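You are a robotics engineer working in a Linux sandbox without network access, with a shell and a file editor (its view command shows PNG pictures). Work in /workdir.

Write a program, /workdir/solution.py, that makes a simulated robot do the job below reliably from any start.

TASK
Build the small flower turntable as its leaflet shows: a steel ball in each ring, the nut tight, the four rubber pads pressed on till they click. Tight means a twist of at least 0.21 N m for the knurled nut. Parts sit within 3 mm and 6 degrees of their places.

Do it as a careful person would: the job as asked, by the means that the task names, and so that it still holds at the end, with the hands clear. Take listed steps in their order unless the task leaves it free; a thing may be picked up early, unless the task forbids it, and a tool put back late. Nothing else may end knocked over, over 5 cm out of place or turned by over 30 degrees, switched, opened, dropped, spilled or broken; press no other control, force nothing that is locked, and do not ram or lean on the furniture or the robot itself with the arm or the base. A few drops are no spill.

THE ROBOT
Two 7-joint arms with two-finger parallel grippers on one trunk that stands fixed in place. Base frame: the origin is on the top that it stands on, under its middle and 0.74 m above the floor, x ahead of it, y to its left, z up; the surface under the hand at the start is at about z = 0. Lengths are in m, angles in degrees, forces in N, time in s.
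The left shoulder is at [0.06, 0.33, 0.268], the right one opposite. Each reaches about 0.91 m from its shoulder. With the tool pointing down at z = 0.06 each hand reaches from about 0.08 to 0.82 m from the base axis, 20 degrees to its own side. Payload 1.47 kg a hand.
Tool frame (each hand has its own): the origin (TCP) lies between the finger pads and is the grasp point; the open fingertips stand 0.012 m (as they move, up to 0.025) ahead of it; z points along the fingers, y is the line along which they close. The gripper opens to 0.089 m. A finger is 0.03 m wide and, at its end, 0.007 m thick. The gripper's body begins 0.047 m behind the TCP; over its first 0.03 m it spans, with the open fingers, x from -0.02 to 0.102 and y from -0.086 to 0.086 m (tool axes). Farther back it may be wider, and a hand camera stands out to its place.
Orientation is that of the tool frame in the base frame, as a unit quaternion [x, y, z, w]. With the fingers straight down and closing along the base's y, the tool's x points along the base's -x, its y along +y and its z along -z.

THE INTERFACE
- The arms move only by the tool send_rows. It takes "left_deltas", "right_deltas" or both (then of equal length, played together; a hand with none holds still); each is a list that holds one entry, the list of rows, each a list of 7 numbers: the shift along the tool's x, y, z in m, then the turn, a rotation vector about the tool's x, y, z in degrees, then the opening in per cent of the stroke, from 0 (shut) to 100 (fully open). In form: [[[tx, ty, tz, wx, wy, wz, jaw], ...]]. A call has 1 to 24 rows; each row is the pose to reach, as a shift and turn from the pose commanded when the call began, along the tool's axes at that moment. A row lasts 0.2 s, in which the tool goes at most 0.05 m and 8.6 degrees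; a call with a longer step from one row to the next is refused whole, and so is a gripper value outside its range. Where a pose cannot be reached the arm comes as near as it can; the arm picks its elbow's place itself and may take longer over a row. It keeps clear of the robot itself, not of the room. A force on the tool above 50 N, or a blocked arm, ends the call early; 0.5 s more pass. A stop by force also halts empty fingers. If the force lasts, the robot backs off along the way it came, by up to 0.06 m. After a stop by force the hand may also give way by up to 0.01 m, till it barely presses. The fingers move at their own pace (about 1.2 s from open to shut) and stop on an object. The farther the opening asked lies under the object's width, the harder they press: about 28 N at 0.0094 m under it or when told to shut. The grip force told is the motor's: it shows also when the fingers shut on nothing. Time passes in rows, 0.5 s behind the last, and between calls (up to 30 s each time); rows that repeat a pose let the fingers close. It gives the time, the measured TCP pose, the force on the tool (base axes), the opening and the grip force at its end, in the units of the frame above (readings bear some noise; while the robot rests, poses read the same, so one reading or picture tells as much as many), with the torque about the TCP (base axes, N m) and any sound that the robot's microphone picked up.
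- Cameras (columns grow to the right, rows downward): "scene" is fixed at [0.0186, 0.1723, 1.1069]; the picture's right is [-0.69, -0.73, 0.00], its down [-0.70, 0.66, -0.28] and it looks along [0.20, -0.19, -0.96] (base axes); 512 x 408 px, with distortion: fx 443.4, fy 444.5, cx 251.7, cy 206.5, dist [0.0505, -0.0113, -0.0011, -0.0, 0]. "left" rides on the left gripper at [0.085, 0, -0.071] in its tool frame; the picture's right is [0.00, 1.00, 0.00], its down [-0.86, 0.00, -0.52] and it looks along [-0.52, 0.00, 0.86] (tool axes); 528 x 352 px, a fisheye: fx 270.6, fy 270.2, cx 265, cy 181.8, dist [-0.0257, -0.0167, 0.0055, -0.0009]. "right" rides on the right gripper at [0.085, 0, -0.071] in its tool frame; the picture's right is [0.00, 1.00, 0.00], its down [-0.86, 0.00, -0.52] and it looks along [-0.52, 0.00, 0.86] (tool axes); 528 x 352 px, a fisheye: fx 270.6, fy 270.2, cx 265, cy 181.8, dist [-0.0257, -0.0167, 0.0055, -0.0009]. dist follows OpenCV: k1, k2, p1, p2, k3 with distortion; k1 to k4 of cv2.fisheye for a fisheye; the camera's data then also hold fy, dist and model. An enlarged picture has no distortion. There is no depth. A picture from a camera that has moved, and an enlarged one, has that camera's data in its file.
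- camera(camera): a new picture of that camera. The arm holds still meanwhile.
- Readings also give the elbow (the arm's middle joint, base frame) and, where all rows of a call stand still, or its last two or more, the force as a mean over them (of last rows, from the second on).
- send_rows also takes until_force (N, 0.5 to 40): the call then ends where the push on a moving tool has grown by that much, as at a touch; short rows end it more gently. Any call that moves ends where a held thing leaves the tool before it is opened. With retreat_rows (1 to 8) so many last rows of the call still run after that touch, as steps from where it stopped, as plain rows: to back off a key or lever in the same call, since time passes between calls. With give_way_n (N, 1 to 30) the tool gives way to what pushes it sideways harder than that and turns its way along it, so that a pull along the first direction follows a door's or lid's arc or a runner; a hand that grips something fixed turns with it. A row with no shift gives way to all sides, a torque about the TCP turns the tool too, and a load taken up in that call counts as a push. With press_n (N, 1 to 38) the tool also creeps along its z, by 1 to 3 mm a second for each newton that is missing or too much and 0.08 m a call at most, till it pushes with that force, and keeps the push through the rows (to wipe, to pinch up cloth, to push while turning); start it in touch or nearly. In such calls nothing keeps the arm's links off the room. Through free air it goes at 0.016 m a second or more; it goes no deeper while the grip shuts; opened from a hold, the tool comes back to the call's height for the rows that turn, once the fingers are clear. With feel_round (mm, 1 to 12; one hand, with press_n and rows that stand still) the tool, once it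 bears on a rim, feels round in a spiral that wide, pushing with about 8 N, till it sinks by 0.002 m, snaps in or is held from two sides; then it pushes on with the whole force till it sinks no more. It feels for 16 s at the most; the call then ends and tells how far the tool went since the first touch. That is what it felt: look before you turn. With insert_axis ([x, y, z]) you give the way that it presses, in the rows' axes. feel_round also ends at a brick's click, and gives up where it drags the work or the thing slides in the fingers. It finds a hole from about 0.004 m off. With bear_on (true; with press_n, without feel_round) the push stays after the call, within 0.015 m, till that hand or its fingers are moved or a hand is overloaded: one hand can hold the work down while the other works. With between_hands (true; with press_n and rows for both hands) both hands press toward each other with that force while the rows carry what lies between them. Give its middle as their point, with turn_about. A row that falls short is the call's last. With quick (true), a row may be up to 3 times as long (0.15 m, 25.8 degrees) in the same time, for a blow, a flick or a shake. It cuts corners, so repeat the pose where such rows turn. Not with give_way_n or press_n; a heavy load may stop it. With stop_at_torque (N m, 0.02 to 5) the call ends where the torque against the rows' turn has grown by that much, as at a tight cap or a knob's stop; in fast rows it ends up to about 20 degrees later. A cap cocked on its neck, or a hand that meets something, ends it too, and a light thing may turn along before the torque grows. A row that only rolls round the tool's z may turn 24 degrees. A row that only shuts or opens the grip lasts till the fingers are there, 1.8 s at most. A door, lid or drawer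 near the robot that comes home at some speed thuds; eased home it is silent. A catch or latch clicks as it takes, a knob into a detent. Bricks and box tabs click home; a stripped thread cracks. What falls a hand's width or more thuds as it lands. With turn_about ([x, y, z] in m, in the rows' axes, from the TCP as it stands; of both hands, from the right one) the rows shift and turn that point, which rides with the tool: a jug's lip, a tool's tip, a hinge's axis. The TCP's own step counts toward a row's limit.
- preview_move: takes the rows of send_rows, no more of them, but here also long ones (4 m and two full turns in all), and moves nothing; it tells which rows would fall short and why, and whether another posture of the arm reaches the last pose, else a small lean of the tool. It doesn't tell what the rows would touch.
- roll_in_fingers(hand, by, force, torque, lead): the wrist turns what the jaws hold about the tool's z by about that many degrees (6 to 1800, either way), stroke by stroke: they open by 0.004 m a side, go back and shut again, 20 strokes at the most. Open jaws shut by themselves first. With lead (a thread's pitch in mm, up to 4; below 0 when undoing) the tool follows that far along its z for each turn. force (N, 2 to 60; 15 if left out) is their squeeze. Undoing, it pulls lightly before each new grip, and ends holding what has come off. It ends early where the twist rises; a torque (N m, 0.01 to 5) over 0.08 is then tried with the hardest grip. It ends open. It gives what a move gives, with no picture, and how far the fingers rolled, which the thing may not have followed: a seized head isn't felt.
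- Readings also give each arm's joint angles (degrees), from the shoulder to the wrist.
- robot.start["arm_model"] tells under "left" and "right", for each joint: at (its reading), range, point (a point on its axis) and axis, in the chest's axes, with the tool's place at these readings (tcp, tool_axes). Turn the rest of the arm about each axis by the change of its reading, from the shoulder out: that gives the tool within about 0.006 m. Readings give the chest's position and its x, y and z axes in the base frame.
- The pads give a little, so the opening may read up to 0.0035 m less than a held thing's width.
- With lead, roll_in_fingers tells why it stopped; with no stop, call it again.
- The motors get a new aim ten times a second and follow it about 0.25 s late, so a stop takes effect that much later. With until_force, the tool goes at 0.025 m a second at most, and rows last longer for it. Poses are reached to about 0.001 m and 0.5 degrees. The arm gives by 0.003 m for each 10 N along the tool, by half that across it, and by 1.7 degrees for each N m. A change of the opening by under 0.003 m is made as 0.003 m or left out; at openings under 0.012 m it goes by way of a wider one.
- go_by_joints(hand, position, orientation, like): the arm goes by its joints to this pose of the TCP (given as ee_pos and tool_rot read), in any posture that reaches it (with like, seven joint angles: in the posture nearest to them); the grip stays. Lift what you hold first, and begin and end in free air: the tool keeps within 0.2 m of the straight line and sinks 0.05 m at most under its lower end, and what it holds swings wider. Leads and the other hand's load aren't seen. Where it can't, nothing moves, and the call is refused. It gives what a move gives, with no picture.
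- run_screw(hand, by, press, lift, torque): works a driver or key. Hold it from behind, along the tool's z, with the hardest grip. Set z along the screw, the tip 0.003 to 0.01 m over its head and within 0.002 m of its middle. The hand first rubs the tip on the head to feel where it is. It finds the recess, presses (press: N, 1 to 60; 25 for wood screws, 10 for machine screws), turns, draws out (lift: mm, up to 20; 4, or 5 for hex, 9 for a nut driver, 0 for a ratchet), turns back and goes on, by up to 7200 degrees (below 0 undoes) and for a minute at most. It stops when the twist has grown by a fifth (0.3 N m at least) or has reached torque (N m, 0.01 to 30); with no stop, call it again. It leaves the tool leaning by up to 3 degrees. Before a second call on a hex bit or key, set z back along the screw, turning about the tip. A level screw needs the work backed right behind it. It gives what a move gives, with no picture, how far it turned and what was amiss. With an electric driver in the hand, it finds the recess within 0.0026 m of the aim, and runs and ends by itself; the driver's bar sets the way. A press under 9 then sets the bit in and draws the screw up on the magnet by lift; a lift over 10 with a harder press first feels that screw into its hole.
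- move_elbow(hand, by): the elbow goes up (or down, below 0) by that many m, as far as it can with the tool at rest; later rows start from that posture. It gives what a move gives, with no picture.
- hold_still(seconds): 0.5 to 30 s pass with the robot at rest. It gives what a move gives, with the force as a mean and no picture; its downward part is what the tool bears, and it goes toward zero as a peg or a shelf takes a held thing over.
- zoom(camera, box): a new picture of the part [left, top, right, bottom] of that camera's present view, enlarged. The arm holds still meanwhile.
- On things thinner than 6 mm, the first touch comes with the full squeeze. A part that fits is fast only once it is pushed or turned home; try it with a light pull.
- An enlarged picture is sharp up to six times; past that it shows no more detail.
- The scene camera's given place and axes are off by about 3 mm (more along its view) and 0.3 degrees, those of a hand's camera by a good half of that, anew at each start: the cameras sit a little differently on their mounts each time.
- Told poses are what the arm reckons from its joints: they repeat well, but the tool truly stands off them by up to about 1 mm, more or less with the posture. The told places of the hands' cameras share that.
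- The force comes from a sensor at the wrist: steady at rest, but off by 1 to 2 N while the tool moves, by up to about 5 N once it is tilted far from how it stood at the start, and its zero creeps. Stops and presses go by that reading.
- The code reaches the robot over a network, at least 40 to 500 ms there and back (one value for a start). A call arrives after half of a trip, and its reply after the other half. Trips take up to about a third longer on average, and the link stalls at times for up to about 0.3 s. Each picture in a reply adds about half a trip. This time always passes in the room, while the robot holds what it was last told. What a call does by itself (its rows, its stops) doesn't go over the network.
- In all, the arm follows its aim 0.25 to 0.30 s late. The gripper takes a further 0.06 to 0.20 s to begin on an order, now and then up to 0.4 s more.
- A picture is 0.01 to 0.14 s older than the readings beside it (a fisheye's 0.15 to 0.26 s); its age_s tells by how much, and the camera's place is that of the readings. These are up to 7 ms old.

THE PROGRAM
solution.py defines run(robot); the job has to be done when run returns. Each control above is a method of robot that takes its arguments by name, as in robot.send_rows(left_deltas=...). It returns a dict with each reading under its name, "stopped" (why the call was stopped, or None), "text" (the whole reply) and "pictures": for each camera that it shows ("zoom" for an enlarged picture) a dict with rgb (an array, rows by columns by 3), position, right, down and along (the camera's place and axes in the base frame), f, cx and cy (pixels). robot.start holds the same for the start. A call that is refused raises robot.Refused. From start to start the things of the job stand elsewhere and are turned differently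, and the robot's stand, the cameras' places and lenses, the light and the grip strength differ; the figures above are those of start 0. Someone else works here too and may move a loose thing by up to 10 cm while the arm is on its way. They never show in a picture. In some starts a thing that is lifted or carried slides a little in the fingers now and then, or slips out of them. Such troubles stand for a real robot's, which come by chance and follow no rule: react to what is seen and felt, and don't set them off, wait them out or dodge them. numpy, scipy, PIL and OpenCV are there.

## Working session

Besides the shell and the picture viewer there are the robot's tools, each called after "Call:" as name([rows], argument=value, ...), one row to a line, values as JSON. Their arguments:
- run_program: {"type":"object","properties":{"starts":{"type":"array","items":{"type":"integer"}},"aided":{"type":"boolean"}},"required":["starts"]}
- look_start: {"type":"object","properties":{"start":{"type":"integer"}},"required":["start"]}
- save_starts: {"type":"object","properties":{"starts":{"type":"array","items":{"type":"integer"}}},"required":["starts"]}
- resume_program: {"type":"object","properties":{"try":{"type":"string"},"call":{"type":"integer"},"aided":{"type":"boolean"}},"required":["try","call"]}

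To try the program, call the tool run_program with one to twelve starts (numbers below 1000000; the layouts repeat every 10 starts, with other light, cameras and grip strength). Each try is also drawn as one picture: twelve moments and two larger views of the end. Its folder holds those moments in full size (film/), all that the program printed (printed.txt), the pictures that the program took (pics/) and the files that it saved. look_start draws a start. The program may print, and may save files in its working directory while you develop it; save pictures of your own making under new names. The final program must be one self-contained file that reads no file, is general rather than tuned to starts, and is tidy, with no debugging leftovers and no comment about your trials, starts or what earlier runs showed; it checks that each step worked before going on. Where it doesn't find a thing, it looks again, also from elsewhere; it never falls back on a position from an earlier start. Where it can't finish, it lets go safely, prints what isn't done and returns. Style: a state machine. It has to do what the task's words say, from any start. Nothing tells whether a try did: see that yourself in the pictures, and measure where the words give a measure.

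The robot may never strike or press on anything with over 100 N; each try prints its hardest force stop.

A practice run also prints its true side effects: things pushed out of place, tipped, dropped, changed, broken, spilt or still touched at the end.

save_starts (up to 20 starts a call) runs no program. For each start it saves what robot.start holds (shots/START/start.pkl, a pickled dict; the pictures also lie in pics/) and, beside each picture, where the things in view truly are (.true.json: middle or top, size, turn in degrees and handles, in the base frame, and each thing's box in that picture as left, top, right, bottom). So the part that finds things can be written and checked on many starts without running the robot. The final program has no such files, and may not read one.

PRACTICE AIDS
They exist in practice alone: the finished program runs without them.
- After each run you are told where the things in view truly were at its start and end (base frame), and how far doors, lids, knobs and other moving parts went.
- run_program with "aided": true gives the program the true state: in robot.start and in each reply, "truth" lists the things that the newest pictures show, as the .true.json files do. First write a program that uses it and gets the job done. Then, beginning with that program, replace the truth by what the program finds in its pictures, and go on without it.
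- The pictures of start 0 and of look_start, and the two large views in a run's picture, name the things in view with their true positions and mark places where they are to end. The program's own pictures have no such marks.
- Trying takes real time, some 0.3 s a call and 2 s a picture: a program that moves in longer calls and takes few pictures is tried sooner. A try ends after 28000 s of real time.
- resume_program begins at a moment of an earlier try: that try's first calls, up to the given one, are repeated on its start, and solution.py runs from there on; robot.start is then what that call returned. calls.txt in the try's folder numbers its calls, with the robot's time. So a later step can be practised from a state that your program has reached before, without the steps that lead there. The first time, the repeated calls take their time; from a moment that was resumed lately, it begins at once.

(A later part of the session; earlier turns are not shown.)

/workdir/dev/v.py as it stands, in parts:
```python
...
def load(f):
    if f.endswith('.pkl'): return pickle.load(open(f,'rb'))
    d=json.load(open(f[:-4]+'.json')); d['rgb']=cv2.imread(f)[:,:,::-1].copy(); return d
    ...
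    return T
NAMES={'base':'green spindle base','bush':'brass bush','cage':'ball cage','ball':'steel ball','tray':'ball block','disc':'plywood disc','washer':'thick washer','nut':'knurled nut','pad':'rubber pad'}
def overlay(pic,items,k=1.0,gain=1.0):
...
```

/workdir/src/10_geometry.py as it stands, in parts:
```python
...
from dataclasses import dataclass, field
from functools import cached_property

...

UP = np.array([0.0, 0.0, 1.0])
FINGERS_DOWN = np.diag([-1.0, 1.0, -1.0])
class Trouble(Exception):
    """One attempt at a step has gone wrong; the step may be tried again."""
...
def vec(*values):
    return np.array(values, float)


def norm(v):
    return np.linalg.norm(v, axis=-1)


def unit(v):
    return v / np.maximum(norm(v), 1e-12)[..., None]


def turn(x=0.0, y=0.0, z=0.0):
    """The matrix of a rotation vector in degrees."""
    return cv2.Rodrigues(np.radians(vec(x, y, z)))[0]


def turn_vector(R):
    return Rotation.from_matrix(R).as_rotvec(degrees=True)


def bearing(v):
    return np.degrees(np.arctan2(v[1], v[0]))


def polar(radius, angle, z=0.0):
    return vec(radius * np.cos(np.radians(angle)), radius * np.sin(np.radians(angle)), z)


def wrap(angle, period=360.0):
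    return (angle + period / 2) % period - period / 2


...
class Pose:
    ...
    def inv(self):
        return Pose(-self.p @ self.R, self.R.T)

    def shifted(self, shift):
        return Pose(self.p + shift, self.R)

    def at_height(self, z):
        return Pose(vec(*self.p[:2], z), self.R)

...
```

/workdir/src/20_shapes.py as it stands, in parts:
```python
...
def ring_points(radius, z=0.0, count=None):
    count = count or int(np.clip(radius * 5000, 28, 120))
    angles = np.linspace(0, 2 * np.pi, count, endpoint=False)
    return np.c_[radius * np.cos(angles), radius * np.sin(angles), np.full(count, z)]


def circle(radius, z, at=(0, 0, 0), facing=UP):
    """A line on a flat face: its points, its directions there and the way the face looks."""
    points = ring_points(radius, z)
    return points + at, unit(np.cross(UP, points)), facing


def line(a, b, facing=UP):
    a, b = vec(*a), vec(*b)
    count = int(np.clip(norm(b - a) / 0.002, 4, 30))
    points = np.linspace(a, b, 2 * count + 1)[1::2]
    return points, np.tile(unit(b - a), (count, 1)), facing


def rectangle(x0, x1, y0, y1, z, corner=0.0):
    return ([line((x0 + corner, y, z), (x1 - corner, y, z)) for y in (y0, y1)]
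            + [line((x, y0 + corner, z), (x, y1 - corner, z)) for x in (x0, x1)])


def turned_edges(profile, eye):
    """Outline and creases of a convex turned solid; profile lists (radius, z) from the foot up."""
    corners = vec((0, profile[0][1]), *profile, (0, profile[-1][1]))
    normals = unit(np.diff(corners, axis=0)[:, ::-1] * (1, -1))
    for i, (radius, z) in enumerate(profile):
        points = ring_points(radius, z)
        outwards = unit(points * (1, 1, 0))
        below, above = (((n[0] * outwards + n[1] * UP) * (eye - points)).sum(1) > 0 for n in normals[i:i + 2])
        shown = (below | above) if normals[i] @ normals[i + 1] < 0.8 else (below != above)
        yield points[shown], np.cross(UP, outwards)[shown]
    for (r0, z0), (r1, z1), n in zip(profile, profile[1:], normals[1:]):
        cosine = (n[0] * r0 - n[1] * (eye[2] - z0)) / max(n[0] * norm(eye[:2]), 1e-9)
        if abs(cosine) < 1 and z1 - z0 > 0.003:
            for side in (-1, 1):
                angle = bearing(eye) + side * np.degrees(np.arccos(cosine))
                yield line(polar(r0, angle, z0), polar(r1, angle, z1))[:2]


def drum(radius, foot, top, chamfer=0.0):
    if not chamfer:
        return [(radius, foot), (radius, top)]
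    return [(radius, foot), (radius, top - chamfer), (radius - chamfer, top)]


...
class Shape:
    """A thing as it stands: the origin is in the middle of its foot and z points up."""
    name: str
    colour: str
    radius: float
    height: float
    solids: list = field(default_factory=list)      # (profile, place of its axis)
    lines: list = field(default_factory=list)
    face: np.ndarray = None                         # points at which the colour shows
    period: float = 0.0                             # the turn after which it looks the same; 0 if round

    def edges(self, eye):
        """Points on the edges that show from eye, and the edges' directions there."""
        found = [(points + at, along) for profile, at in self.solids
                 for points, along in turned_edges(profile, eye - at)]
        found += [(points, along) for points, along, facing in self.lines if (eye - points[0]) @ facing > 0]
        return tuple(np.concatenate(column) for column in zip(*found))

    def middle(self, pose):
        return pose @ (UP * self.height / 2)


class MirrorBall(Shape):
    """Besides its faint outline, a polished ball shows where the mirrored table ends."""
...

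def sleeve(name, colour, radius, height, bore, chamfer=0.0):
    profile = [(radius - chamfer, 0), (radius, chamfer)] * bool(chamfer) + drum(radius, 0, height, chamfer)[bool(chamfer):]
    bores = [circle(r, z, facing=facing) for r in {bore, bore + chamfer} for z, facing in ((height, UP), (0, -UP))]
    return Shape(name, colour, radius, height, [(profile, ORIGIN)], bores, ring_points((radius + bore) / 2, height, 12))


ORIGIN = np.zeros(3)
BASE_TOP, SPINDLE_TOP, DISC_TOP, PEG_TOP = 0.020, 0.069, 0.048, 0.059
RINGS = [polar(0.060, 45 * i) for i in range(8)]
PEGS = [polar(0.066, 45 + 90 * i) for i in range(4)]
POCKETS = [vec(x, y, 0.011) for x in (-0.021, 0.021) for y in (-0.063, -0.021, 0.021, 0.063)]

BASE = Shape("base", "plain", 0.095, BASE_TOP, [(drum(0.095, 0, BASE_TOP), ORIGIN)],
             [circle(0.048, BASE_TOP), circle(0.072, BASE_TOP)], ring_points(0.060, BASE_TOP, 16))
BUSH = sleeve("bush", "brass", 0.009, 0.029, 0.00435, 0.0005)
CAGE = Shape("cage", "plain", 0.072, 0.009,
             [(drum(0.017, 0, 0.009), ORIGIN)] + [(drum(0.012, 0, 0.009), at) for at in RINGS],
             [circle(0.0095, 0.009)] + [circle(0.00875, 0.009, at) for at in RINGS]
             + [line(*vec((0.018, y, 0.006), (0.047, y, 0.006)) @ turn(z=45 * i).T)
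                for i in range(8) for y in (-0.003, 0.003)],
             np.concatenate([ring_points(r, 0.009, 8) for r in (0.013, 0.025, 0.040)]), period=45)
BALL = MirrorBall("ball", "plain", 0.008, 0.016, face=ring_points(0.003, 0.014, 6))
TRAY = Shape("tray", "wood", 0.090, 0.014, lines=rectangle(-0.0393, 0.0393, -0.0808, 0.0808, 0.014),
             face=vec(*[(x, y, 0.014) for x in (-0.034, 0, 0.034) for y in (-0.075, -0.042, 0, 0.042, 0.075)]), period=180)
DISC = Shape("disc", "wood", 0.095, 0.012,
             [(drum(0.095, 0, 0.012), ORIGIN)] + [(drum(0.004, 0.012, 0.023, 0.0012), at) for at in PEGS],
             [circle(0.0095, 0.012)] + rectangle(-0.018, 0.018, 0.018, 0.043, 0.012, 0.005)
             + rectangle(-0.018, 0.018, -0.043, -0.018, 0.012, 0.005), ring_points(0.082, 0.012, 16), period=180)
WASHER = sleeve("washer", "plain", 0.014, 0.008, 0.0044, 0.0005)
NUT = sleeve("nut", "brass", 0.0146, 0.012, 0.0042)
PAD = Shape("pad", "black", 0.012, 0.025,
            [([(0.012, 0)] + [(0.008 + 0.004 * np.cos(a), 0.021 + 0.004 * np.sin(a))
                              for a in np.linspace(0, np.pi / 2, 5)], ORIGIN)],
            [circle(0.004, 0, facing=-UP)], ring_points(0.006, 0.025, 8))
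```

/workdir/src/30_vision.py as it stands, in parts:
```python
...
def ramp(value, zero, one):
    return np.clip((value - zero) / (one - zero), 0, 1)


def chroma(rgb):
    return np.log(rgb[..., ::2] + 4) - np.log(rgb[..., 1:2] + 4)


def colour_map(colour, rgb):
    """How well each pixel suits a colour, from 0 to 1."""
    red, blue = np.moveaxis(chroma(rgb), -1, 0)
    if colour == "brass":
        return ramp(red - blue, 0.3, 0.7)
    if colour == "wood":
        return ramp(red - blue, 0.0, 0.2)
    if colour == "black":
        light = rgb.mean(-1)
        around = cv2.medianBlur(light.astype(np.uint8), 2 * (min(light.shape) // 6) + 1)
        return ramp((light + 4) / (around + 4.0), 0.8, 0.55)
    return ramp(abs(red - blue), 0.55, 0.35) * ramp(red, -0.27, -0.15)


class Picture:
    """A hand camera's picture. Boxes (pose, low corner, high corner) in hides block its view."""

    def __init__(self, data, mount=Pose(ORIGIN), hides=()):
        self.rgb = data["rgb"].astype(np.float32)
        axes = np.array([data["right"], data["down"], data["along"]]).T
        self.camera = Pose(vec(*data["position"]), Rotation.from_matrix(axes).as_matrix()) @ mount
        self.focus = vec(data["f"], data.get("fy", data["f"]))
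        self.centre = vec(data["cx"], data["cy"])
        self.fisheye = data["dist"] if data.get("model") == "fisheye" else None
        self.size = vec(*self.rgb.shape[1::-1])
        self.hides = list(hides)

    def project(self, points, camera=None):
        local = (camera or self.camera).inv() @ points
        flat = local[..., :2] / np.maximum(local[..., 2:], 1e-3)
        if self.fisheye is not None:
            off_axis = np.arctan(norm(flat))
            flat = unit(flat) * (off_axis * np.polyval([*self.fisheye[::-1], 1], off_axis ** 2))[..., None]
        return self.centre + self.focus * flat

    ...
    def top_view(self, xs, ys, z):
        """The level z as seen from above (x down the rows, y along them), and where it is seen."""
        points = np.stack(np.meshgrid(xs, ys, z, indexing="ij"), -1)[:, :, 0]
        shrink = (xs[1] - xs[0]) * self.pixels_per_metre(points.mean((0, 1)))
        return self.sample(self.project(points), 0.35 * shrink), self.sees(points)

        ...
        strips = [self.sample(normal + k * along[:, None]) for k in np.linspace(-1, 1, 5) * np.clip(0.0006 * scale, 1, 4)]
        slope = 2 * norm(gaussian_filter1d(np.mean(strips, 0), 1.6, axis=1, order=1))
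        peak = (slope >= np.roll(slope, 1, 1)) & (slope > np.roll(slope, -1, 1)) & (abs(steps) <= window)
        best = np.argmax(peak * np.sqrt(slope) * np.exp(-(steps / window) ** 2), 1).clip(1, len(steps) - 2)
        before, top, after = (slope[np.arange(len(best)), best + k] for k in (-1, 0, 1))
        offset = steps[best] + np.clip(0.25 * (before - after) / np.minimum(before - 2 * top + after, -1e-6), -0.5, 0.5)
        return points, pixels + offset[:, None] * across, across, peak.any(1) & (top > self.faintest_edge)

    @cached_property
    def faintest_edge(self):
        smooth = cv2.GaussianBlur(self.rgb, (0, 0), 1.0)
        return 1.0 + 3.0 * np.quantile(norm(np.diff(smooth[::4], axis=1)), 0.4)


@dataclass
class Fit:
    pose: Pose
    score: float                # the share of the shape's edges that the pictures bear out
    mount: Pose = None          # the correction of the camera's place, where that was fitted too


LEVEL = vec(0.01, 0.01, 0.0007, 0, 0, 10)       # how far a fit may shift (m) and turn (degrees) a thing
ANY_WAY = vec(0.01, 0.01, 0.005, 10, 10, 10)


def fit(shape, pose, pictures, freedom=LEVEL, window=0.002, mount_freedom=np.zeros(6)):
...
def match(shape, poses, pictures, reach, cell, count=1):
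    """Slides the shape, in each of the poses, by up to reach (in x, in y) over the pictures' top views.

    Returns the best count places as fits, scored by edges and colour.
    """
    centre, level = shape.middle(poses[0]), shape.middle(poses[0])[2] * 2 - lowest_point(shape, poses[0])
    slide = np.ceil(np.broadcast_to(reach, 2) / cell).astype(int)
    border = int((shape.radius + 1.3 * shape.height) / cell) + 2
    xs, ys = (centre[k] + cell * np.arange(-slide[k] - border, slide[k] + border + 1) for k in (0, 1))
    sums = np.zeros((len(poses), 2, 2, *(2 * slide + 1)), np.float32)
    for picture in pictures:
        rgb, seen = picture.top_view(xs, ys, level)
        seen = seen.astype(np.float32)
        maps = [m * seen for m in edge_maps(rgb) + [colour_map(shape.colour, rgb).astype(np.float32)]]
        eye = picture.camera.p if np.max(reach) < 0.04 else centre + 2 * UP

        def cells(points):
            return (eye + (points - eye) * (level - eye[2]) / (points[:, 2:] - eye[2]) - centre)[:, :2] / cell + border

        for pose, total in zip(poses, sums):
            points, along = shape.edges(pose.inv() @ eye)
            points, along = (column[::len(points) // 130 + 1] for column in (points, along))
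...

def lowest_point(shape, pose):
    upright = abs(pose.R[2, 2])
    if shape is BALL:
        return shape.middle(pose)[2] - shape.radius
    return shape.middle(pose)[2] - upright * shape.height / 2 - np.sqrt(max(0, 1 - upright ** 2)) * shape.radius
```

```bash
cd /workdir && python3 - <<'E'
import pickle
s=pickle.load(open('shots/3/start.pkl','rb'))
print(s.keys()); print(s['arm_model']['right']['range']); print(s['arm_model']['left']['range']); print({k:(v if k!='rgb' else v.shape) for k,v in s['pictures']['left'].items()})
import numpy as np
for i in range(20):
    try: s=pickle.load(open(f'shots/{i}/start.pkl','rb'))
    except Exception as e: continue
    if i<10 or i==17: print(i,s['left_ee_pos'],s['right_ee_pos'],s['left_tool_rot'],s['right_tool_rot'],s['chest position'],s['right_joint angles'][6])
E
grep -h -A3 -m2 "roll \[" runs/010_start6/printed.txt | cut -c1-700; grep -h "press" runs/010_start6/printed.txt | cut -c1-260
```

```text
dict_keys(['stopped', 'text', 'time', 'left_ee_pos', 'left_tool_rot', 'left_ft_force', 'left_moment', 'left_finger_gap', 'left_gripper_force', 'left_joint angles', 'left_elbow', 'right_ee_pos', 'right_tool_rot', 'right_ft_force', 'right_moment', 'right_finger_gap', 'right_gripper_force', 'right_joint angles', 'right_elbow', 'chest position', 'chest axes', 'pictures', 'arm_model'])
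[[-175.0, 175.0], [-116.0, 118.0], [-175.0, 175.0], [-3.0, 181.0], [-175.0, 175.0], [-95.0, 178.0], [-175.0, 175.0]]
[[-175.0, 175.0], [-116.0, 118.0], [-175.0, 175.0], [-3.0, 181.0], [-175.0, 175.0], [-95.0, 178.0], [-175.0, 175.0]]
{'position': array([0.4236, 0.0583, 0.3377]), 'right': array([ 3.0e-04,  1.0e+00, -1.2e-03]), 'down': array([8.555e-01, 4.000e-04, 5.178e-01]), 'along': array([ 0.5178, -0.0011, -0.8555]), 'f': 270.6, 'cx': 265.0, 'cy': 181.8, 'fy': 270.2, 'dist': array([-0.0257, -0.0167,  0.0055, -0.0009]), 'model': 'fisheye', 'age_s': 0.184, 'rgb': (352, 528, 3)}
0 [0.368, 0.1342, 0.3414] [0.4188, -0.1975, 0.2614] [-0.001, 1.0, 0.0, -0.001] [0.0, 1.0, 0.0, 0.001] [0.0001, -0.0, 0.2681] -156.0
1 [0.5464, 0.0392, 0.2953] [0.4067, -0.347, 0.3048] [0.0, 1.0, 0.0, 0.001] [0.0, 1.0, 0.0, 0.0] [0.0002, -0.0, 0.2679] 155.9
2 [0.4624, -0.0042, 0.29] [0.3973, -0.4213, 0.2965] [-0.001, 1.0, 0.0, 0.0] [0.001, 1.0, 0.0, 0.0] [0.0001, -0.0, 0.2682] 146.5
3 [0.5087, 0.0581, 0.2669] [0.4784, -0.414, 0.3287] [0.001, 1.0, 0.0, 0.0] [0.0, 1.0, 0.0, 0.0] [0.0, -0.0001, 0.2679] 160.6
4 [0.4602, -0.045, 0.2244] [0.1695, -0.6027, 0.4131] [0.001, 1.0, 0.0, 0.0] [0.0, 1.0, 0.0, 0.0] [-0.0, 0.0001, 0.2679] 114.8
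5 [0.3905, -0.0326, 0.3102] [0.422, -0.3859, 0.3018] [0.0, 1.0, 0.0, 0.0] [0.0, 1.0, 0.0, 0.0] [-0.0001, -0.0001, 0.2681] 153.1
6 [0.458, -0.0632, 0.2236] [0.4072, -0.4843, 0.2969] [0.0, 1.0, 0.0, -0.001] [0.0, 1.0, 0.0, 0.0] [-0.0001, -0.0001, 0.2679] 143.0
8 [0.4325, 0.1641, 0.2551] [0.4424, -0.1349, 0.2782] [0.0, 1.0, 0.0, 0.0] [0.0, 1.0, 0.0, 0.0] [0.0002, 0.0002, 0.2677] -148.6
9 [0.4357, 0.1568, 0.2935] [0.3882, -0.2524, 0.2958] [-0.001, 1.0, -0.001, 0.0] [0.0, 1.0, 0.0, 0.0] [-0.0001, 0.0002, 0.2679] -155.1
17 [0.4625, -0.0207, 0.2783] [0.5031, -0.4388, 0.2444] [0.0, 1.0, 0.0, 0.0] [0.001, 1.0, 0.0, 0.001] [0.0001, -0.0, 0.2681] 166.1
roll [ 0.2897 -0.0424  0.0864] gap 0.042 F [ 0.1 -0.2  0.8] M [0.03, 0.01, 0.01] gf 0.1 {'time': '362.0', 'fingers rolled': '1080.0', 'strokes': '7'}
['time: 362.0', 'fingers rolled: 1080.0', 'strokes: 7'] [21.9, -5.3, 29.5, 148.4, 5.8, 36.5, 66.3]
roll [ 0.2894 -0.0417  0.0823] gap 0.042 F [ 0.1 -0.1  1.1] M [0.02, 0.01, 0.01] gf 0.1 {'time': '427.0', 'fingers rolled': '990.0', 'strokes': '7'}
['time: 427.0', 'fingers rolled: 990.0', 'strokes: 7'] [16.6, -4.9, 35.0, 148.7, 6.3, 35.5, 156.3]
roll [ 0.2891 -0.042   0.0818] gap 0.042 F [0.3 0.1 1. ] M [-0.01, 0.05, 0.01] gf 0.1 {'stopped': 'the twist at the wrist rose to the torque asked for', 'time': '451.0', 'fingers rolled': '85.0', 'strokes': '3'}
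['time: 451.0', 'fingers rolled: 85.0', 'strokes: 3', 'stopped: the twist at the wrist rose to the torque asked for'] [21.5, -4.7, 30.2, 148.9, 4.9, 35.3, 80.4]
press 8 [ 0.3473 -0.0736  0.0918] gap 0.0237 F [-0.9  0.6  7.1] M [-0.01, 0.01, 0.0] gf 25.5 {'time': '477.3'}
press 14 [ 0.3473 -0.0754  0.0915] gap 0.0237 F [-3.1  1.9 13.9] M [0.04, 0.06, 0.02] gf 25.6 {'time': '478.9'}
press 20 [ 0.3471 -0.0755  0.0803] gap 0.0237 F [-3.8  3.3 18.5] M [0.14, 0.16, -0.03] gf 25.6 {'time': '480.6', 'heard': 'snap'}
press 28 [ 0.3476 -0.0765  0.0733] gap 0.0231 F [-4.6  2.9 22.5] M [0.19, 0.23, 0.0] gf 25.7 {'time': '482.2'}
press 30 [0.3213 0.0099 0.0859] gap 0.0231 F [-4.2 -4.8 13.1] M [-0.22, 0.02, -0.06] gf 25.9 {'time': '505.9'}
```

```bash
cd /workdir && python3 - <<'E'
s=open('src/20_shapes.py').read()
s=s.replace("""    period: float = 0.0                             # the turn after which it looks the same; 0 if round
""","""    period: float = 0.0                             # the turn after which it looks the same; 0 if round
    slabs: list = field(default_factory=list)       # corner points of further convex pieces
""")
s=s.replace("""    def middle(self, pose):
        return pose @ (UP * self.height / 2)
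""","""    @cached_property
    def pieces(self):
        \"\"\"The corner points of each convex piece.\"\"\"
        return self.slabs + [np.concatenate([ring_points(r, z, 32) for r, z in profile]) + at
                             for profile, at in self.solids]

    def points(self, pose):
        return pose @ np.concatenate(self.pieces)

    def middle(self, pose):
        return pose @ (UP * self.height / 2)

    def resting(self, place, R):
        \"\"\"The pose with the axes R in which the middle is over place and the lowest point level with it.\"\"\"
        turned = Pose(ORIGIN, R)
        return turned.shifted(place - vec(*self.middle(turned)[:2], self.points(turned)[:, 2].min()))
""")
s=s.replace("""def turned_edges""","""def corners(low, high):
    return vec(*itertools.product(*zip(low, high)))


def turned_edges""")
s=s.replace("""    corners = vec((0, profile[0][1]), *profile, (0, profile[-1][1]))
    normals = unit(np.diff(corners, axis=0)""","""    closed = vec((0, profile[0][1]), *profile, (0, profile[-1][1]))
    normals = unit(np.diff(closed, axis=0)""")
i=s.index('def sleeve'); 
s=s[:i]+'''def sleeve(name, colour, radius, height, bore, chamfer=0.0):
    profile = drum(radius, chamfer, height, chamfer)
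    if chamfer:
        profile.insert(0, (radius - chamfer, 0))
    bores = [circle(r, z, facing=facing) for r in {bore, bore + chamfer} for z, facing in ((height, UP), (0, -UP))]
    return Shape(name, colour, radius, height, [(profile, ORIGIN)], bores, ring_points((radius + bore) / 2, height, 12))


BASE_TOP, DISC_TOP, PEG_TOP, SPINDLE_TOP = 0.020, 0.048, 0.059, 0.069
RINGS = [polar(0.060, 45 * i) for i in range(8)]
PEGS = [polar(0.066, 45 + 90 * i) for i in range(4)]
POCKETS = [vec(x, y, 0.011) for x in (-0.021, 0.021) for y in (-0.063, -0.021, 0.021, 0.063)]

BASE = Shape("base", "plain", 0.095, BASE_TOP,
             solids=[(drum(0.095, 0, BASE_TOP), ORIGIN), (drum(0.004, BASE_TOP, SPINDLE_TOP, 0.001), ORIGIN)],
             lines=[circle(0.048, BASE_TOP), circle(0.072, BASE_TOP)],
             face=ring_points(0.060, BASE_TOP, 16))
CAGE = Shape("cage", "plain", 0.072, 0.009, period=45,
             solids=[(drum(0.017, 0, 0.009), ORIGIN)] + [(drum(0.012, 0, 0.009), at) for at in RINGS],
             slabs=[corners((0, -0.003, 0), (0.05, 0.003, 0.006)) @ turn(z=45 * i).T for i in range(8)],
             lines=[circle(0.0095, 0.009)] + [circle(0.00875, 0.009, at) for at in RINGS]
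             + [line(*vec((0.018, y, 0.006), (0.047, y, 0.006)) @ turn(z=45 * i).T)
                for i in range(8) for y in (-0.003, 0.003)],
             face=np.concatenate([ring_points(r, 0.009, 8) for r in (0.013, 0.025, 0.040)]))
DISC = Shape("disc", "wood", 0.095, 0.012, period=180,
             solids=[(drum(0.095, 0, 0.012), ORIGIN)] + [(drum(0.004, 0.012, 0.023, 0.0012), at) for at in PEGS],
             lines=[circle(0.0095, 0.012)] + rectangle(-0.018, 0.018, 0.018, 0.043, 0.012, 0.005)
             + rectangle(-0.018, 0.018, -0.043, -0.018, 0.012, 0.005),
             face=ring_points(0.082, 0.012, 16))
TRAY = Shape("ball block", "wood", 0.090, 0.014, period=180,
             slabs=[corners((-0.0393, -0.0808, 0), (0.0393, 0.0808, 0.014))],
             lines=rectangle(-0.0393, 0.0393, -0.0808, 0.0808, 0.014),
             face=vec(*itertools.product((-0.034, 0, 0.034), (-0.075, -0.042, 0, 0.042, 0.075), (0.014,))))
BALL = MirrorBall("ball", "plain", 0.008, 0.016, face=ring_points(0.003, 0.014, 6),
                  solids=[([(0.001, 0), (0.008, 0.005), (0.008, 0.011), (0.001, 0.016)], ORIGIN)])
PAD = Shape("pad", "black", 0.012, 0.025,
            solids=[([(0.012, 0)] + [tuple(vec(0.008, 0.021) + polar(0.004, 22.5 * i)[:2]) for i in range(5)], ORIGIN)],
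            lines=[circle(0.004, 0, facing=-UP)],
            face=ring_points(0.006, 0.025, 8))
BUSH = sleeve("bush", "brass", 0.009, 0.029, 0.00435, 0.0005)
WASHER = sleeve("washer", "plain", 0.014, 0.008, 0.0044, 0.0005)
NUT = sleeve("nut", "brass", 0.0146, 0.012, 0.0042)


'''
open('src/20_shapes.py','w').write(s)
s=open('src/10_geometry.py').read()
s=s.replace("UP = np.array","ORIGIN = np.zeros(3)\nUP = np.array")
s=s.replace("from functools import cached_property","from enum import Enum, auto\nfrom functools import cached_property, lru_cache")
open('src/10_geometry.py','w').write(s)
s=open('src/30_vision.py').read()
i=s.index('def lowest_point'); s=s[:i]
s=s.replace("centre, level = shape.middle(poses[0]), shape.middle(poses[0])[2] * 2 - lowest_point(shape, poses[0])","centre = shape.middle(poses[0])\n    level = centre[2] + abs(poses[0].R[2, 2]) * shape.height / 2")
a=s.index('def colour_map'); b=s.index('class Picture')
s=s[:a]+'''def colour_map(colour, rgb, table):
    """How well each pixel suits a colour, from 0 to 1; table is the table's chroma in that camera."""
    tint = chroma(rgb)
    warmth = tint[..., 0] - tint[..., 1]
    like_table = ramp(norm(tint - table) / max(norm(table), 0.2), 0.65, 0.35)
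    if colour == "table":
        return like_table
    if colour == "brass":
        return ramp(warmth, 0.3, 0.7)
    if colour == "wood":
        return ramp(warmth, 0.0, 0.2)
    if colour == "black":
        light = rgb.mean(-1)
        around = cv2.medianBlur(light.astype(np.uint8), min(2 * (min(light.shape) // 3) + 1, 71))
        return ramp((light + 4) / (around + 4.0), 0.8, 0.55)
    return ramp(warmth, 0.55, 0.35) * (1 - like_table)


'''+s[b:]
s=s.replace("def __init__(self, data, mount=Pose(ORIGIN), hides=()):","def __init__(self, data, mount=Pose(ORIGIN), hides=(), table=None):")
s=s.replace("        self.hides = list(hides)\n","        self.hides = list(hides)\n        self.table = table\n")
s=s.replace("colour_map(shape.colour, rgb).astype","colour_map(shape.colour, rgb, picture.table).astype")
open('src/30_vision.py','w').write(s)
E
sed -i "s/'tray':'ball block'/'ball block':'ball block'/" dev/v.py
cat > src/40_terrain.py <<'E'
# ---------------------------------------------------------------- the hand's bulk and what is in its way

CAMERA = Pose(vec(0.085, 0, -0.071), turn(y=-31.2) @ turn(z=90))
STROKE = 0.089
POSTS = [(0.0, 0.0, 0.065), (0.06, 0.33, 0.077), (0.06, -0.33, 0.077)]      # the robot's own: x, y, radius


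def fingertip(gap):
    """How far the fingertips stand ahead of the TCP at this opening."""
    return np.sqrt(0.055 ** 2 - (0.0355 - (STROKE - gap) / 2) ** 2) - 0.0305


def finger_boxes(gap):
    """Boxes (low corner, high corner) round the fingers in the tool frame, the two ends first."""
    tip = fingertip(gap)
    steps = [(0.0075, tip - 0.012, tip), (0.014, tip - 0.03, tip - 0.012), (0.042, -0.047, tip - 0.03)]
    boxes = []
    for thickness, back, front in steps:
        boxes.append((vec(-0.015, gap / 2, back), vec(0.015, gap / 2 + thickness, front)))
        boxes.append((vec(-0.015, -gap / 2 - thickness, back), vec(0.015, -gap / 2, front)))
    return boxes


def box_surface(low, high, pitch):
    grid = np.stack(np.meshgrid(*(np.linspace(a, b, int((b - a) / pitch) + 2) for a, b in zip(low, high))), -1)
    return grid[(np.isclose(grid, low) | np.isclose(grid, high)).any(-1)]


@lru_cache(maxsize=None)
def hand_points(gap):
    """Points on the fingers and points on the rest of the hand and wrist, in the tool frame."""
    body = [((-0.02, -0.07, -0.077), (0.02, 0.07, -0.047), 0.008),
            ((0.02, -0.03, -0.1), (0.102, 0.03, -0.047), 0.008),
            ((-0.04, -0.06, -0.16), (0.04, 0.06, -0.077), 0.02),
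            ((-0.05, -0.05, -0.33), (0.05, 0.05, -0.16), 0.03)]
    return (np.concatenate([box_surface(*box, 0.006) for box in finger_boxes(gap)]),
            np.concatenate([box_surface(*box) for box in body]))


def lowest_finger(pose, gap):
    return (pose @ np.concatenate([corners(*box) for box in finger_boxes(gap)[:2]]))[:, 2].min()


class Terrain:
    """The heights of whatever stands on the table, on a grid."""
    CELL = 0.002
    XS, YS = np.arange(-0.2, 0.9, CELL), np.arange(-0.8, 0.8, CELL)

    def __init__(self, things, room=0.0):
        heights = np.zeros((len(self.XS), len(self.YS)), np.float32)
        pieces = [thing.pose @ piece for thing in things for piece in thing.shape.pieces]
        pieces += [ring_points(radius, 0.35, 32) + (x, y, 0) for x, y, radius in POSTS]
        for piece in sorted(pieces, key=lambda points: points[:, 2].max()):
            hull = cv2.convexHull(np.stack(self.cells(piece)[::-1], -1).astype(np.int32))
            cv2.fillConvexPoly(heights, hull, float(piece[:, 2].max()))
        self.widened = {0: np.maximum(heights, np.float32(room))}

    def cells(self, points):
        return tuple(np.round((points[..., k] - axis[0]) / self.CELL).astype(int).clip(0, len(axis) - 1)
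                     for k, axis in enumerate((self.XS, self.YS)))

    def heights(self, margin=0):
        """The grid with everything widened by margin."""
        if margin not in self.widened:
            size = 2 * round(margin / self.CELL) + 1
            self.widened[margin] = cv2.dilate(self.widened[0], cv2.getStructuringElement(cv2.MORPH_ELLIPSE, (size, size)))
        return self.widened[margin]

    def under(self, points, margin=0):
        return self.heights(margin)[self.cells(points)]

    def clearance(self, points, margin=0):
        return (points[:, 2] - self.under(points, margin)).min()

    def crowding(self, pose, gap, give=0.0):
        """A price for the lack of room round the hand; the fingertips may reach give into what is under them."""
        fingers, body = (pose @ points for points in hand_points(round(gap, 3)))
        for margin, price in ((0.002, np.inf), (0.004, 12), (0.008, 4), (0.014, 2), (0.024, 1)):
            if self.clearance(fingers, margin) < -give or self.clearance(body, margin) < margin / 2:
                return price
        return 0


def table_chroma(pictures):
    views = [picture.top_view(np.arange(0.12, 0.5, 0.005), np.arange(-0.42, 0.42, 0.005), 0.0) for picture in pictures]
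    return np.median(np.concatenate([chroma(rgb[seen]) for rgb, seen in views]), 0)


def room_heights(pictures, things):
    """Where the table ends, a wall is taken to stand; ahead it leans back as steeply as the leaflet does."""
    table = Terrain(things).heights(0.02) > 0
    for picture in pictures:
        rgb, seen = picture.top_view(Terrain.XS, Terrain.YS, 0.0)
        table |= seen & (colour_map("table", cv2.blur(rgb, (3, 3)), picture.table) > 0.5)
    table = cv2.morphologyEx(table.astype(np.uint8), cv2.MORPH_OPEN, np.ones((5, 5), np.uint8))
    table = cv2.morphologyEx(table, cv2.MORPH_CLOSE, np.ones((25, 25), np.uint8))
    beyond = np.logical_or.accumulate((table == 0) & (Terrain.XS[:, None] > 0.2))
    heights = (1.6 * Terrain.CELL * np.cumsum(beyond, 0)).clip(0, 0.3)
    side_walls = beyond[np.searchsorted(Terrain.XS, 0.3)]
    heights[:, np.convolve(side_walls, np.ones(51), "same") > 0] = 0.35
    return heights


E
cat > src/50_arm.py <<'E'
# ---------------------------------------------------------------- one arm

class Dropped(Trouble):
    """The held part has left the fingers."""


class Joints:
    """The arm's own model, to keep clear of joint limits, where the elbow would swing out."""

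    def __init__(self, start, side):
        model = start["arm_model"][side]
        self.rest, self.axes = vec(*model["at"]), unit(vec(*model["axis"]))
        self.points = vec(*model["point"]) + start["chest position"]
        self.tool = Pose(vec(*model["tcp"]) + start["chest position"],
                         Rotation.from_matrix(vec(*model["tool_axes"]).T).as_matrix())
        self.limits = vec(*model["range"]) + np.outer((8, 8, 8, 2, 8, 8, 6), (1, -1))
        self.sense = 1 if side == "right" else -1

    def azimuth(self, point):
        return bearing(point - self.points[0])

    def spin(self, pose):
        """The wrist's roll at this pose, from -180 to 180."""
        return wrap(self.azimuth(pose.p) - pose.yaw - 180)

    def solve(self, pose, seed=None):
        """The joint angles next to seed, or else with the elbow upright; None if out of reach."""
        upright = seed is None
        q = vec(self.sense * self.azimuth(pose.p), 0, 0, 125, 0, 55, self.sense * self.spin(pose)) if upright else seed
        for _ in range(40):
            moved, points, axes = Pose(ORIGIN), [], []
            for point, axis, angle in zip(self.points, self.axes, q - self.rest):
                points.append(moved @ point)
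                axes.append(moved.R @ axis)
                R = turn(*axis * angle)
                moved = moved @ Pose(point - R @ point, R)
            tool = moved @ self.tool
            error = np.r_[pose.p - tool.p, 0.3 * cv2.Rodrigues(pose.R @ tool.R.T)[0].ravel()]
            if norm(error) < 3e-4:
                within = (q > self.limits[:, 0]).all() and (q < self.limits[:, 1]).all()
                return q if within and abs(q[5]) > 8 and q[3] > 25 else None
            jacobian = np.c_[np.cross(axes, tool.p - points), 0.3 * vec(*axes)].T
            if upright:
                jacobian[:, 2] = 0
            step = jacobian.T @ np.linalg.solve(jacobian @ jacobian.T + 1e-4 * np.eye(6), error)
            q = q + np.degrees(step * min(1, 0.3 / abs(step).max()))
        return None


def between(a, b, stride, degrees=8.0):
    """Poses in even steps from a (left out) to b."""
    rotation = turn_vector(b.R @ a.R.T)
    count = int(max(norm(b.p - a.p) / stride, norm(rotation) / degrees)) + 1
    return [Pose(a.p + (b.p - a.p) * s, turn(*rotation * s) @ a.R) for s in np.arange(1, count + 1) / count]


class Arm:
    def __init__(self, robot, side):
        self.robot, self.side = robot, side
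        self.joints = Joints(robot.start, side)
        self.lens = Picture(robot.start["pictures"][side])
        self.mount = Pose(ORIGIN)       # how the camera truly sits, relative to its told place
        self.table = None               # the table's chroma as this camera shows it
        self.opening = STROKE
        self.load = None                # the held part: a Thing, its pose in the tool frame
        self.heard = []
        self.read(robot.start)

    def read(self, reply):
        self.pose = Pose(vec(*reply[f"{self.side}_ee_pos"]), Rotation.from_quat(reply[f"{self.side}_tool_rot"]).as_matrix())
        self.gap = reply[f"{self.side}_finger_gap"]
        self.angles = vec(*reply[f"{self.side}_joint angles"])
        self.stopped = reply["stopped"] or ""
        self.heard.append(str(reply.get("heard")))
        if self.load and "left the tool" in self.stopped:
            raise Dropped(f"the {self.load.shape.name} slipped out of the fingers")
        return reply

    def call(self, control, **arguments):
        try:
            return getattr(self.robot, control)(**arguments)
        except self.robot.Refused as refusal:
            raise Trouble(f"{control} was refused: {refusal}") from refusal

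    def send(self, poses, **options):
        jaw = float(np.clip(100 * self.opening / STROKE, 0, 100))
        steps = [self.pose.inv() @ pose for pose in poses]
        rows = [[*step.p.tolist(), *turn_vector(step.R).tolist(), jaw] for step in steps]
        return self.read(self.call("send_rows", **{f"{self.side}_deltas": [rows]}, **options))

    def follow(self, path):
        for first in range(0, len(path), 24):
            rows = path[first:first + 24]
            self.send(rows)
            if self.stopped or norm(self.pose.p - rows[-1].p) > 0.008:
                raise Trouble(f"the {self.side} arm didn't get through: {self.stopped or 'out of reach'}")

    def move(self, pose, stride=0.02):
        self.follow(between(self.pose, pose, stride))

    def settle(self, pose):
        """Goes to a pose near by and takes out what is left of the error."""
        for _ in range(4):
            if norm(self.pose.p - pose.p) < 0.0002 and norm(turn_vector(pose.R @ self.pose.R.T)) < 0.25:
                return
            self.move(pose, 0.015)

    def lower(self, z, force=3.0):
        """Sinks towards the height z; tells whether the hand met something."""
        stride = max(0.002, (self.pose.p[2] - z) / 20)
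        self.send(between(self.pose, self.pose.at_height(z), stride), until_force=force)
        return bool(self.stopped)

    def rise(self, by):
        self.move(self.pose.shifted(UP * by), 0.012)

    def set_fingers(self, opening):
        self.opening = opening
        self.send([self.pose])

    def jump(self, pose):
        """Goes by joints into the posture with the elbow upright; for free air only."""
        angles = self.joints.solve(pose)
        if angles is None:
            raise Trouble(f"the {self.side} arm has no posture for a pose")
        self.read(self.call("go_by_joints", hand=self.side, position=pose.p.tolist(),
                            orientation=Rotation.from_matrix(pose.R).as_quat().tolist(), like=angles.tolist()))

    def travel(self, goal, terrain):
        """Goes to a pose in free air, over whatever lies between; what is held is carried low."""
        if not self.load and abs(self.angles[2]) > 8 and self.joints.solve(self.pose) is not None:
            self.jump(self.pose)
        for extra, arc, lean_pace in itertools.product((0, 0.06, 0.14), (0, 1), (1, 4, 0.25)):
            path = self.lifted(self.ground_track(goal, arc, lean_pace), terrain, extra)
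            angles = self.angles
            if all((angles := self.joints.solve(pose, angles)) is not None for pose in path[1::2] + path[-1:]):
                return self.follow(self.paced(path))
        raise Trouble(f"the {self.side} arm finds no way")

    def ground_track(self, goal, arc, lean_pace):
        """Poses up to the goal, on a line or an arc about the shoulder, the wrist rolling within its range."""
        ends = (self.pose, goal)
        shoulder = self.joints.points[0]
        azimuths = [self.joints.azimuth(end.p) for end in ends]
        spins = [self.joints.spin(end) for end in ends]
        if abs(self.angles[6]) > 120 and spins[0] * self.joints.sense * self.angles[6] < 0:
            spins[0] -= 360 * np.sign(spins[0])
        leans = [turn_vector(turn(z=-end.yaw) @ end.R @ FINGERS_DOWN) for end in ends]
        count = int(max(norm(goal.p - self.pose.p) / 0.01, abs(spins[1] - spins[0]) / 4, norm(leans[1] - leans[0]) / 2)) + 2
        track = []
        for s in np.linspace(0, 1, count):
            def mix(a, b, share=s):
                return a + (b - a) * share
            p = mix(self.pose.p, goal.p)
            if arc:
                p[:2] = (shoulder + polar(mix(*(norm((end.p - shoulder)[:2]) for end in ends)), mix(*azimuths)))[:2]
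            share = s ** lean_pace if lean_pace >= 1 else 1 - (1 - s) ** (1 / lean_pace)
            yaw = self.joints.azimuth(p) - 180 - mix(*spins)
            track.append(Pose(p, turn(z=yaw) @ turn(*mix(*leans, share)) @ FINGERS_DOWN))
        return track

    def lifted(self, track, terrain, extra):
        """The track raised over the terrain, with an upright stretch at each end."""
        bulk = np.concatenate(hand_points(round(max(self.gap, self.opening), 3)))
        if self.load:
            bulk = np.r_[bulk, self.load.shape.points(self.load.pose), self.load.pose @ self.load.shape.face]
        headroom, least = (0.012, 0.03) if self.load else (0.025, 0.085)
        needed = vec(*[pose.p[2] - min(terrain.clearance(pose @ bulk, 0.01) - headroom, (pose @ bulk)[:, 2].min() - least)
                       for pose in track]) + extra
        along = np.cumsum([0] + [norm((b.p - a.p)[:2]) + 0.002 for a, b in zip(track, track[1:])])
        if needed.max() > 0.33:
            needed = np.minimum(needed, max(0.33, track[0].p[2], track[-1].p[2]))
        needed[[0, -1]] = np.maximum(needed[[0, -1]], (track[0].p[2], track[-1].p[2]))
        heights = (needed - 0.8 * (abs(along[:, None] - along) - 0.015).clip(0)).max(1)
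        heights = np.minimum(np.maximum.accumulate(heights), np.maximum.accumulate(heights[::-1])[::-1])
        raised = [pose.at_height(z) for pose, z in zip(track, heights)]
        return [track[0]] + between(track[0], raised[0], 0.01) + raised + between(raised[-1], track[-1], 0.01)

    def paced(self, path):
        """Thins a dense path out to rows that are short near its ends and longer between them."""
        stride = 0.028 if self.load else 0.045
        rows = [path[0]]
        for pose, following in zip(path[1:], path[2:]):
            limit = min(stride, 0.012 + 0.4 * min(norm(pose.p - path[0].p), norm(pose.p - path[-1].p)))
            if norm(following.p - rows[-1].p) > limit or norm(turn_vector(following.R @ rows[-1].R.T)) > 7.8:
                rows += between(rows[-1], pose, stride, 7.9)
        return rows[1:] + between(rows[-1], path[-1], stride, 7.9)

    def picture(self, data):
        hides = [(self.pose, low - 0.001, high + 0.001) for low, high in finger_boxes(self.gap)]
        hides.append((self.pose, vec(-0.04, -0.08, -0.16), vec(0.022, 0.08, -0.047)))
        return Picture(data, self.mount, hides, self.table)

    def overview(self):
        return self.picture(self.call("camera", camera=self.side)["pictures"][self.side])

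    def look(self, point, radius):
        """An enlarged picture of what lies within radius of the point."""
        pixels = self.lens.project(point + ring_points(radius, count=16), self.pose @ CAMERA)
        low, high = pixels.min(0).clip(0, self.lens.size), pixels.max(0).clip(0, self.lens.size)
        half = int(np.clip((high - low).max() / 2, 44, 150))
        u, v = ((low + high) / 2).clip(half, self.lens.size - half).astype(int).tolist()
        return self.picture(self.call("zoom", camera=self.side, box=[u - half, v - half, u + half, v + half])["pictures"]["zoom"])


E
python3 - <<'E'
exec(open('/workdir/dev/v.py').read())
print(CAMERA.R.T)
E
```

```text
[[ 0.      1.      0.    ]
 [-0.8554  0.     -0.518 ]
 [-0.518   0.      0.8554]]
```

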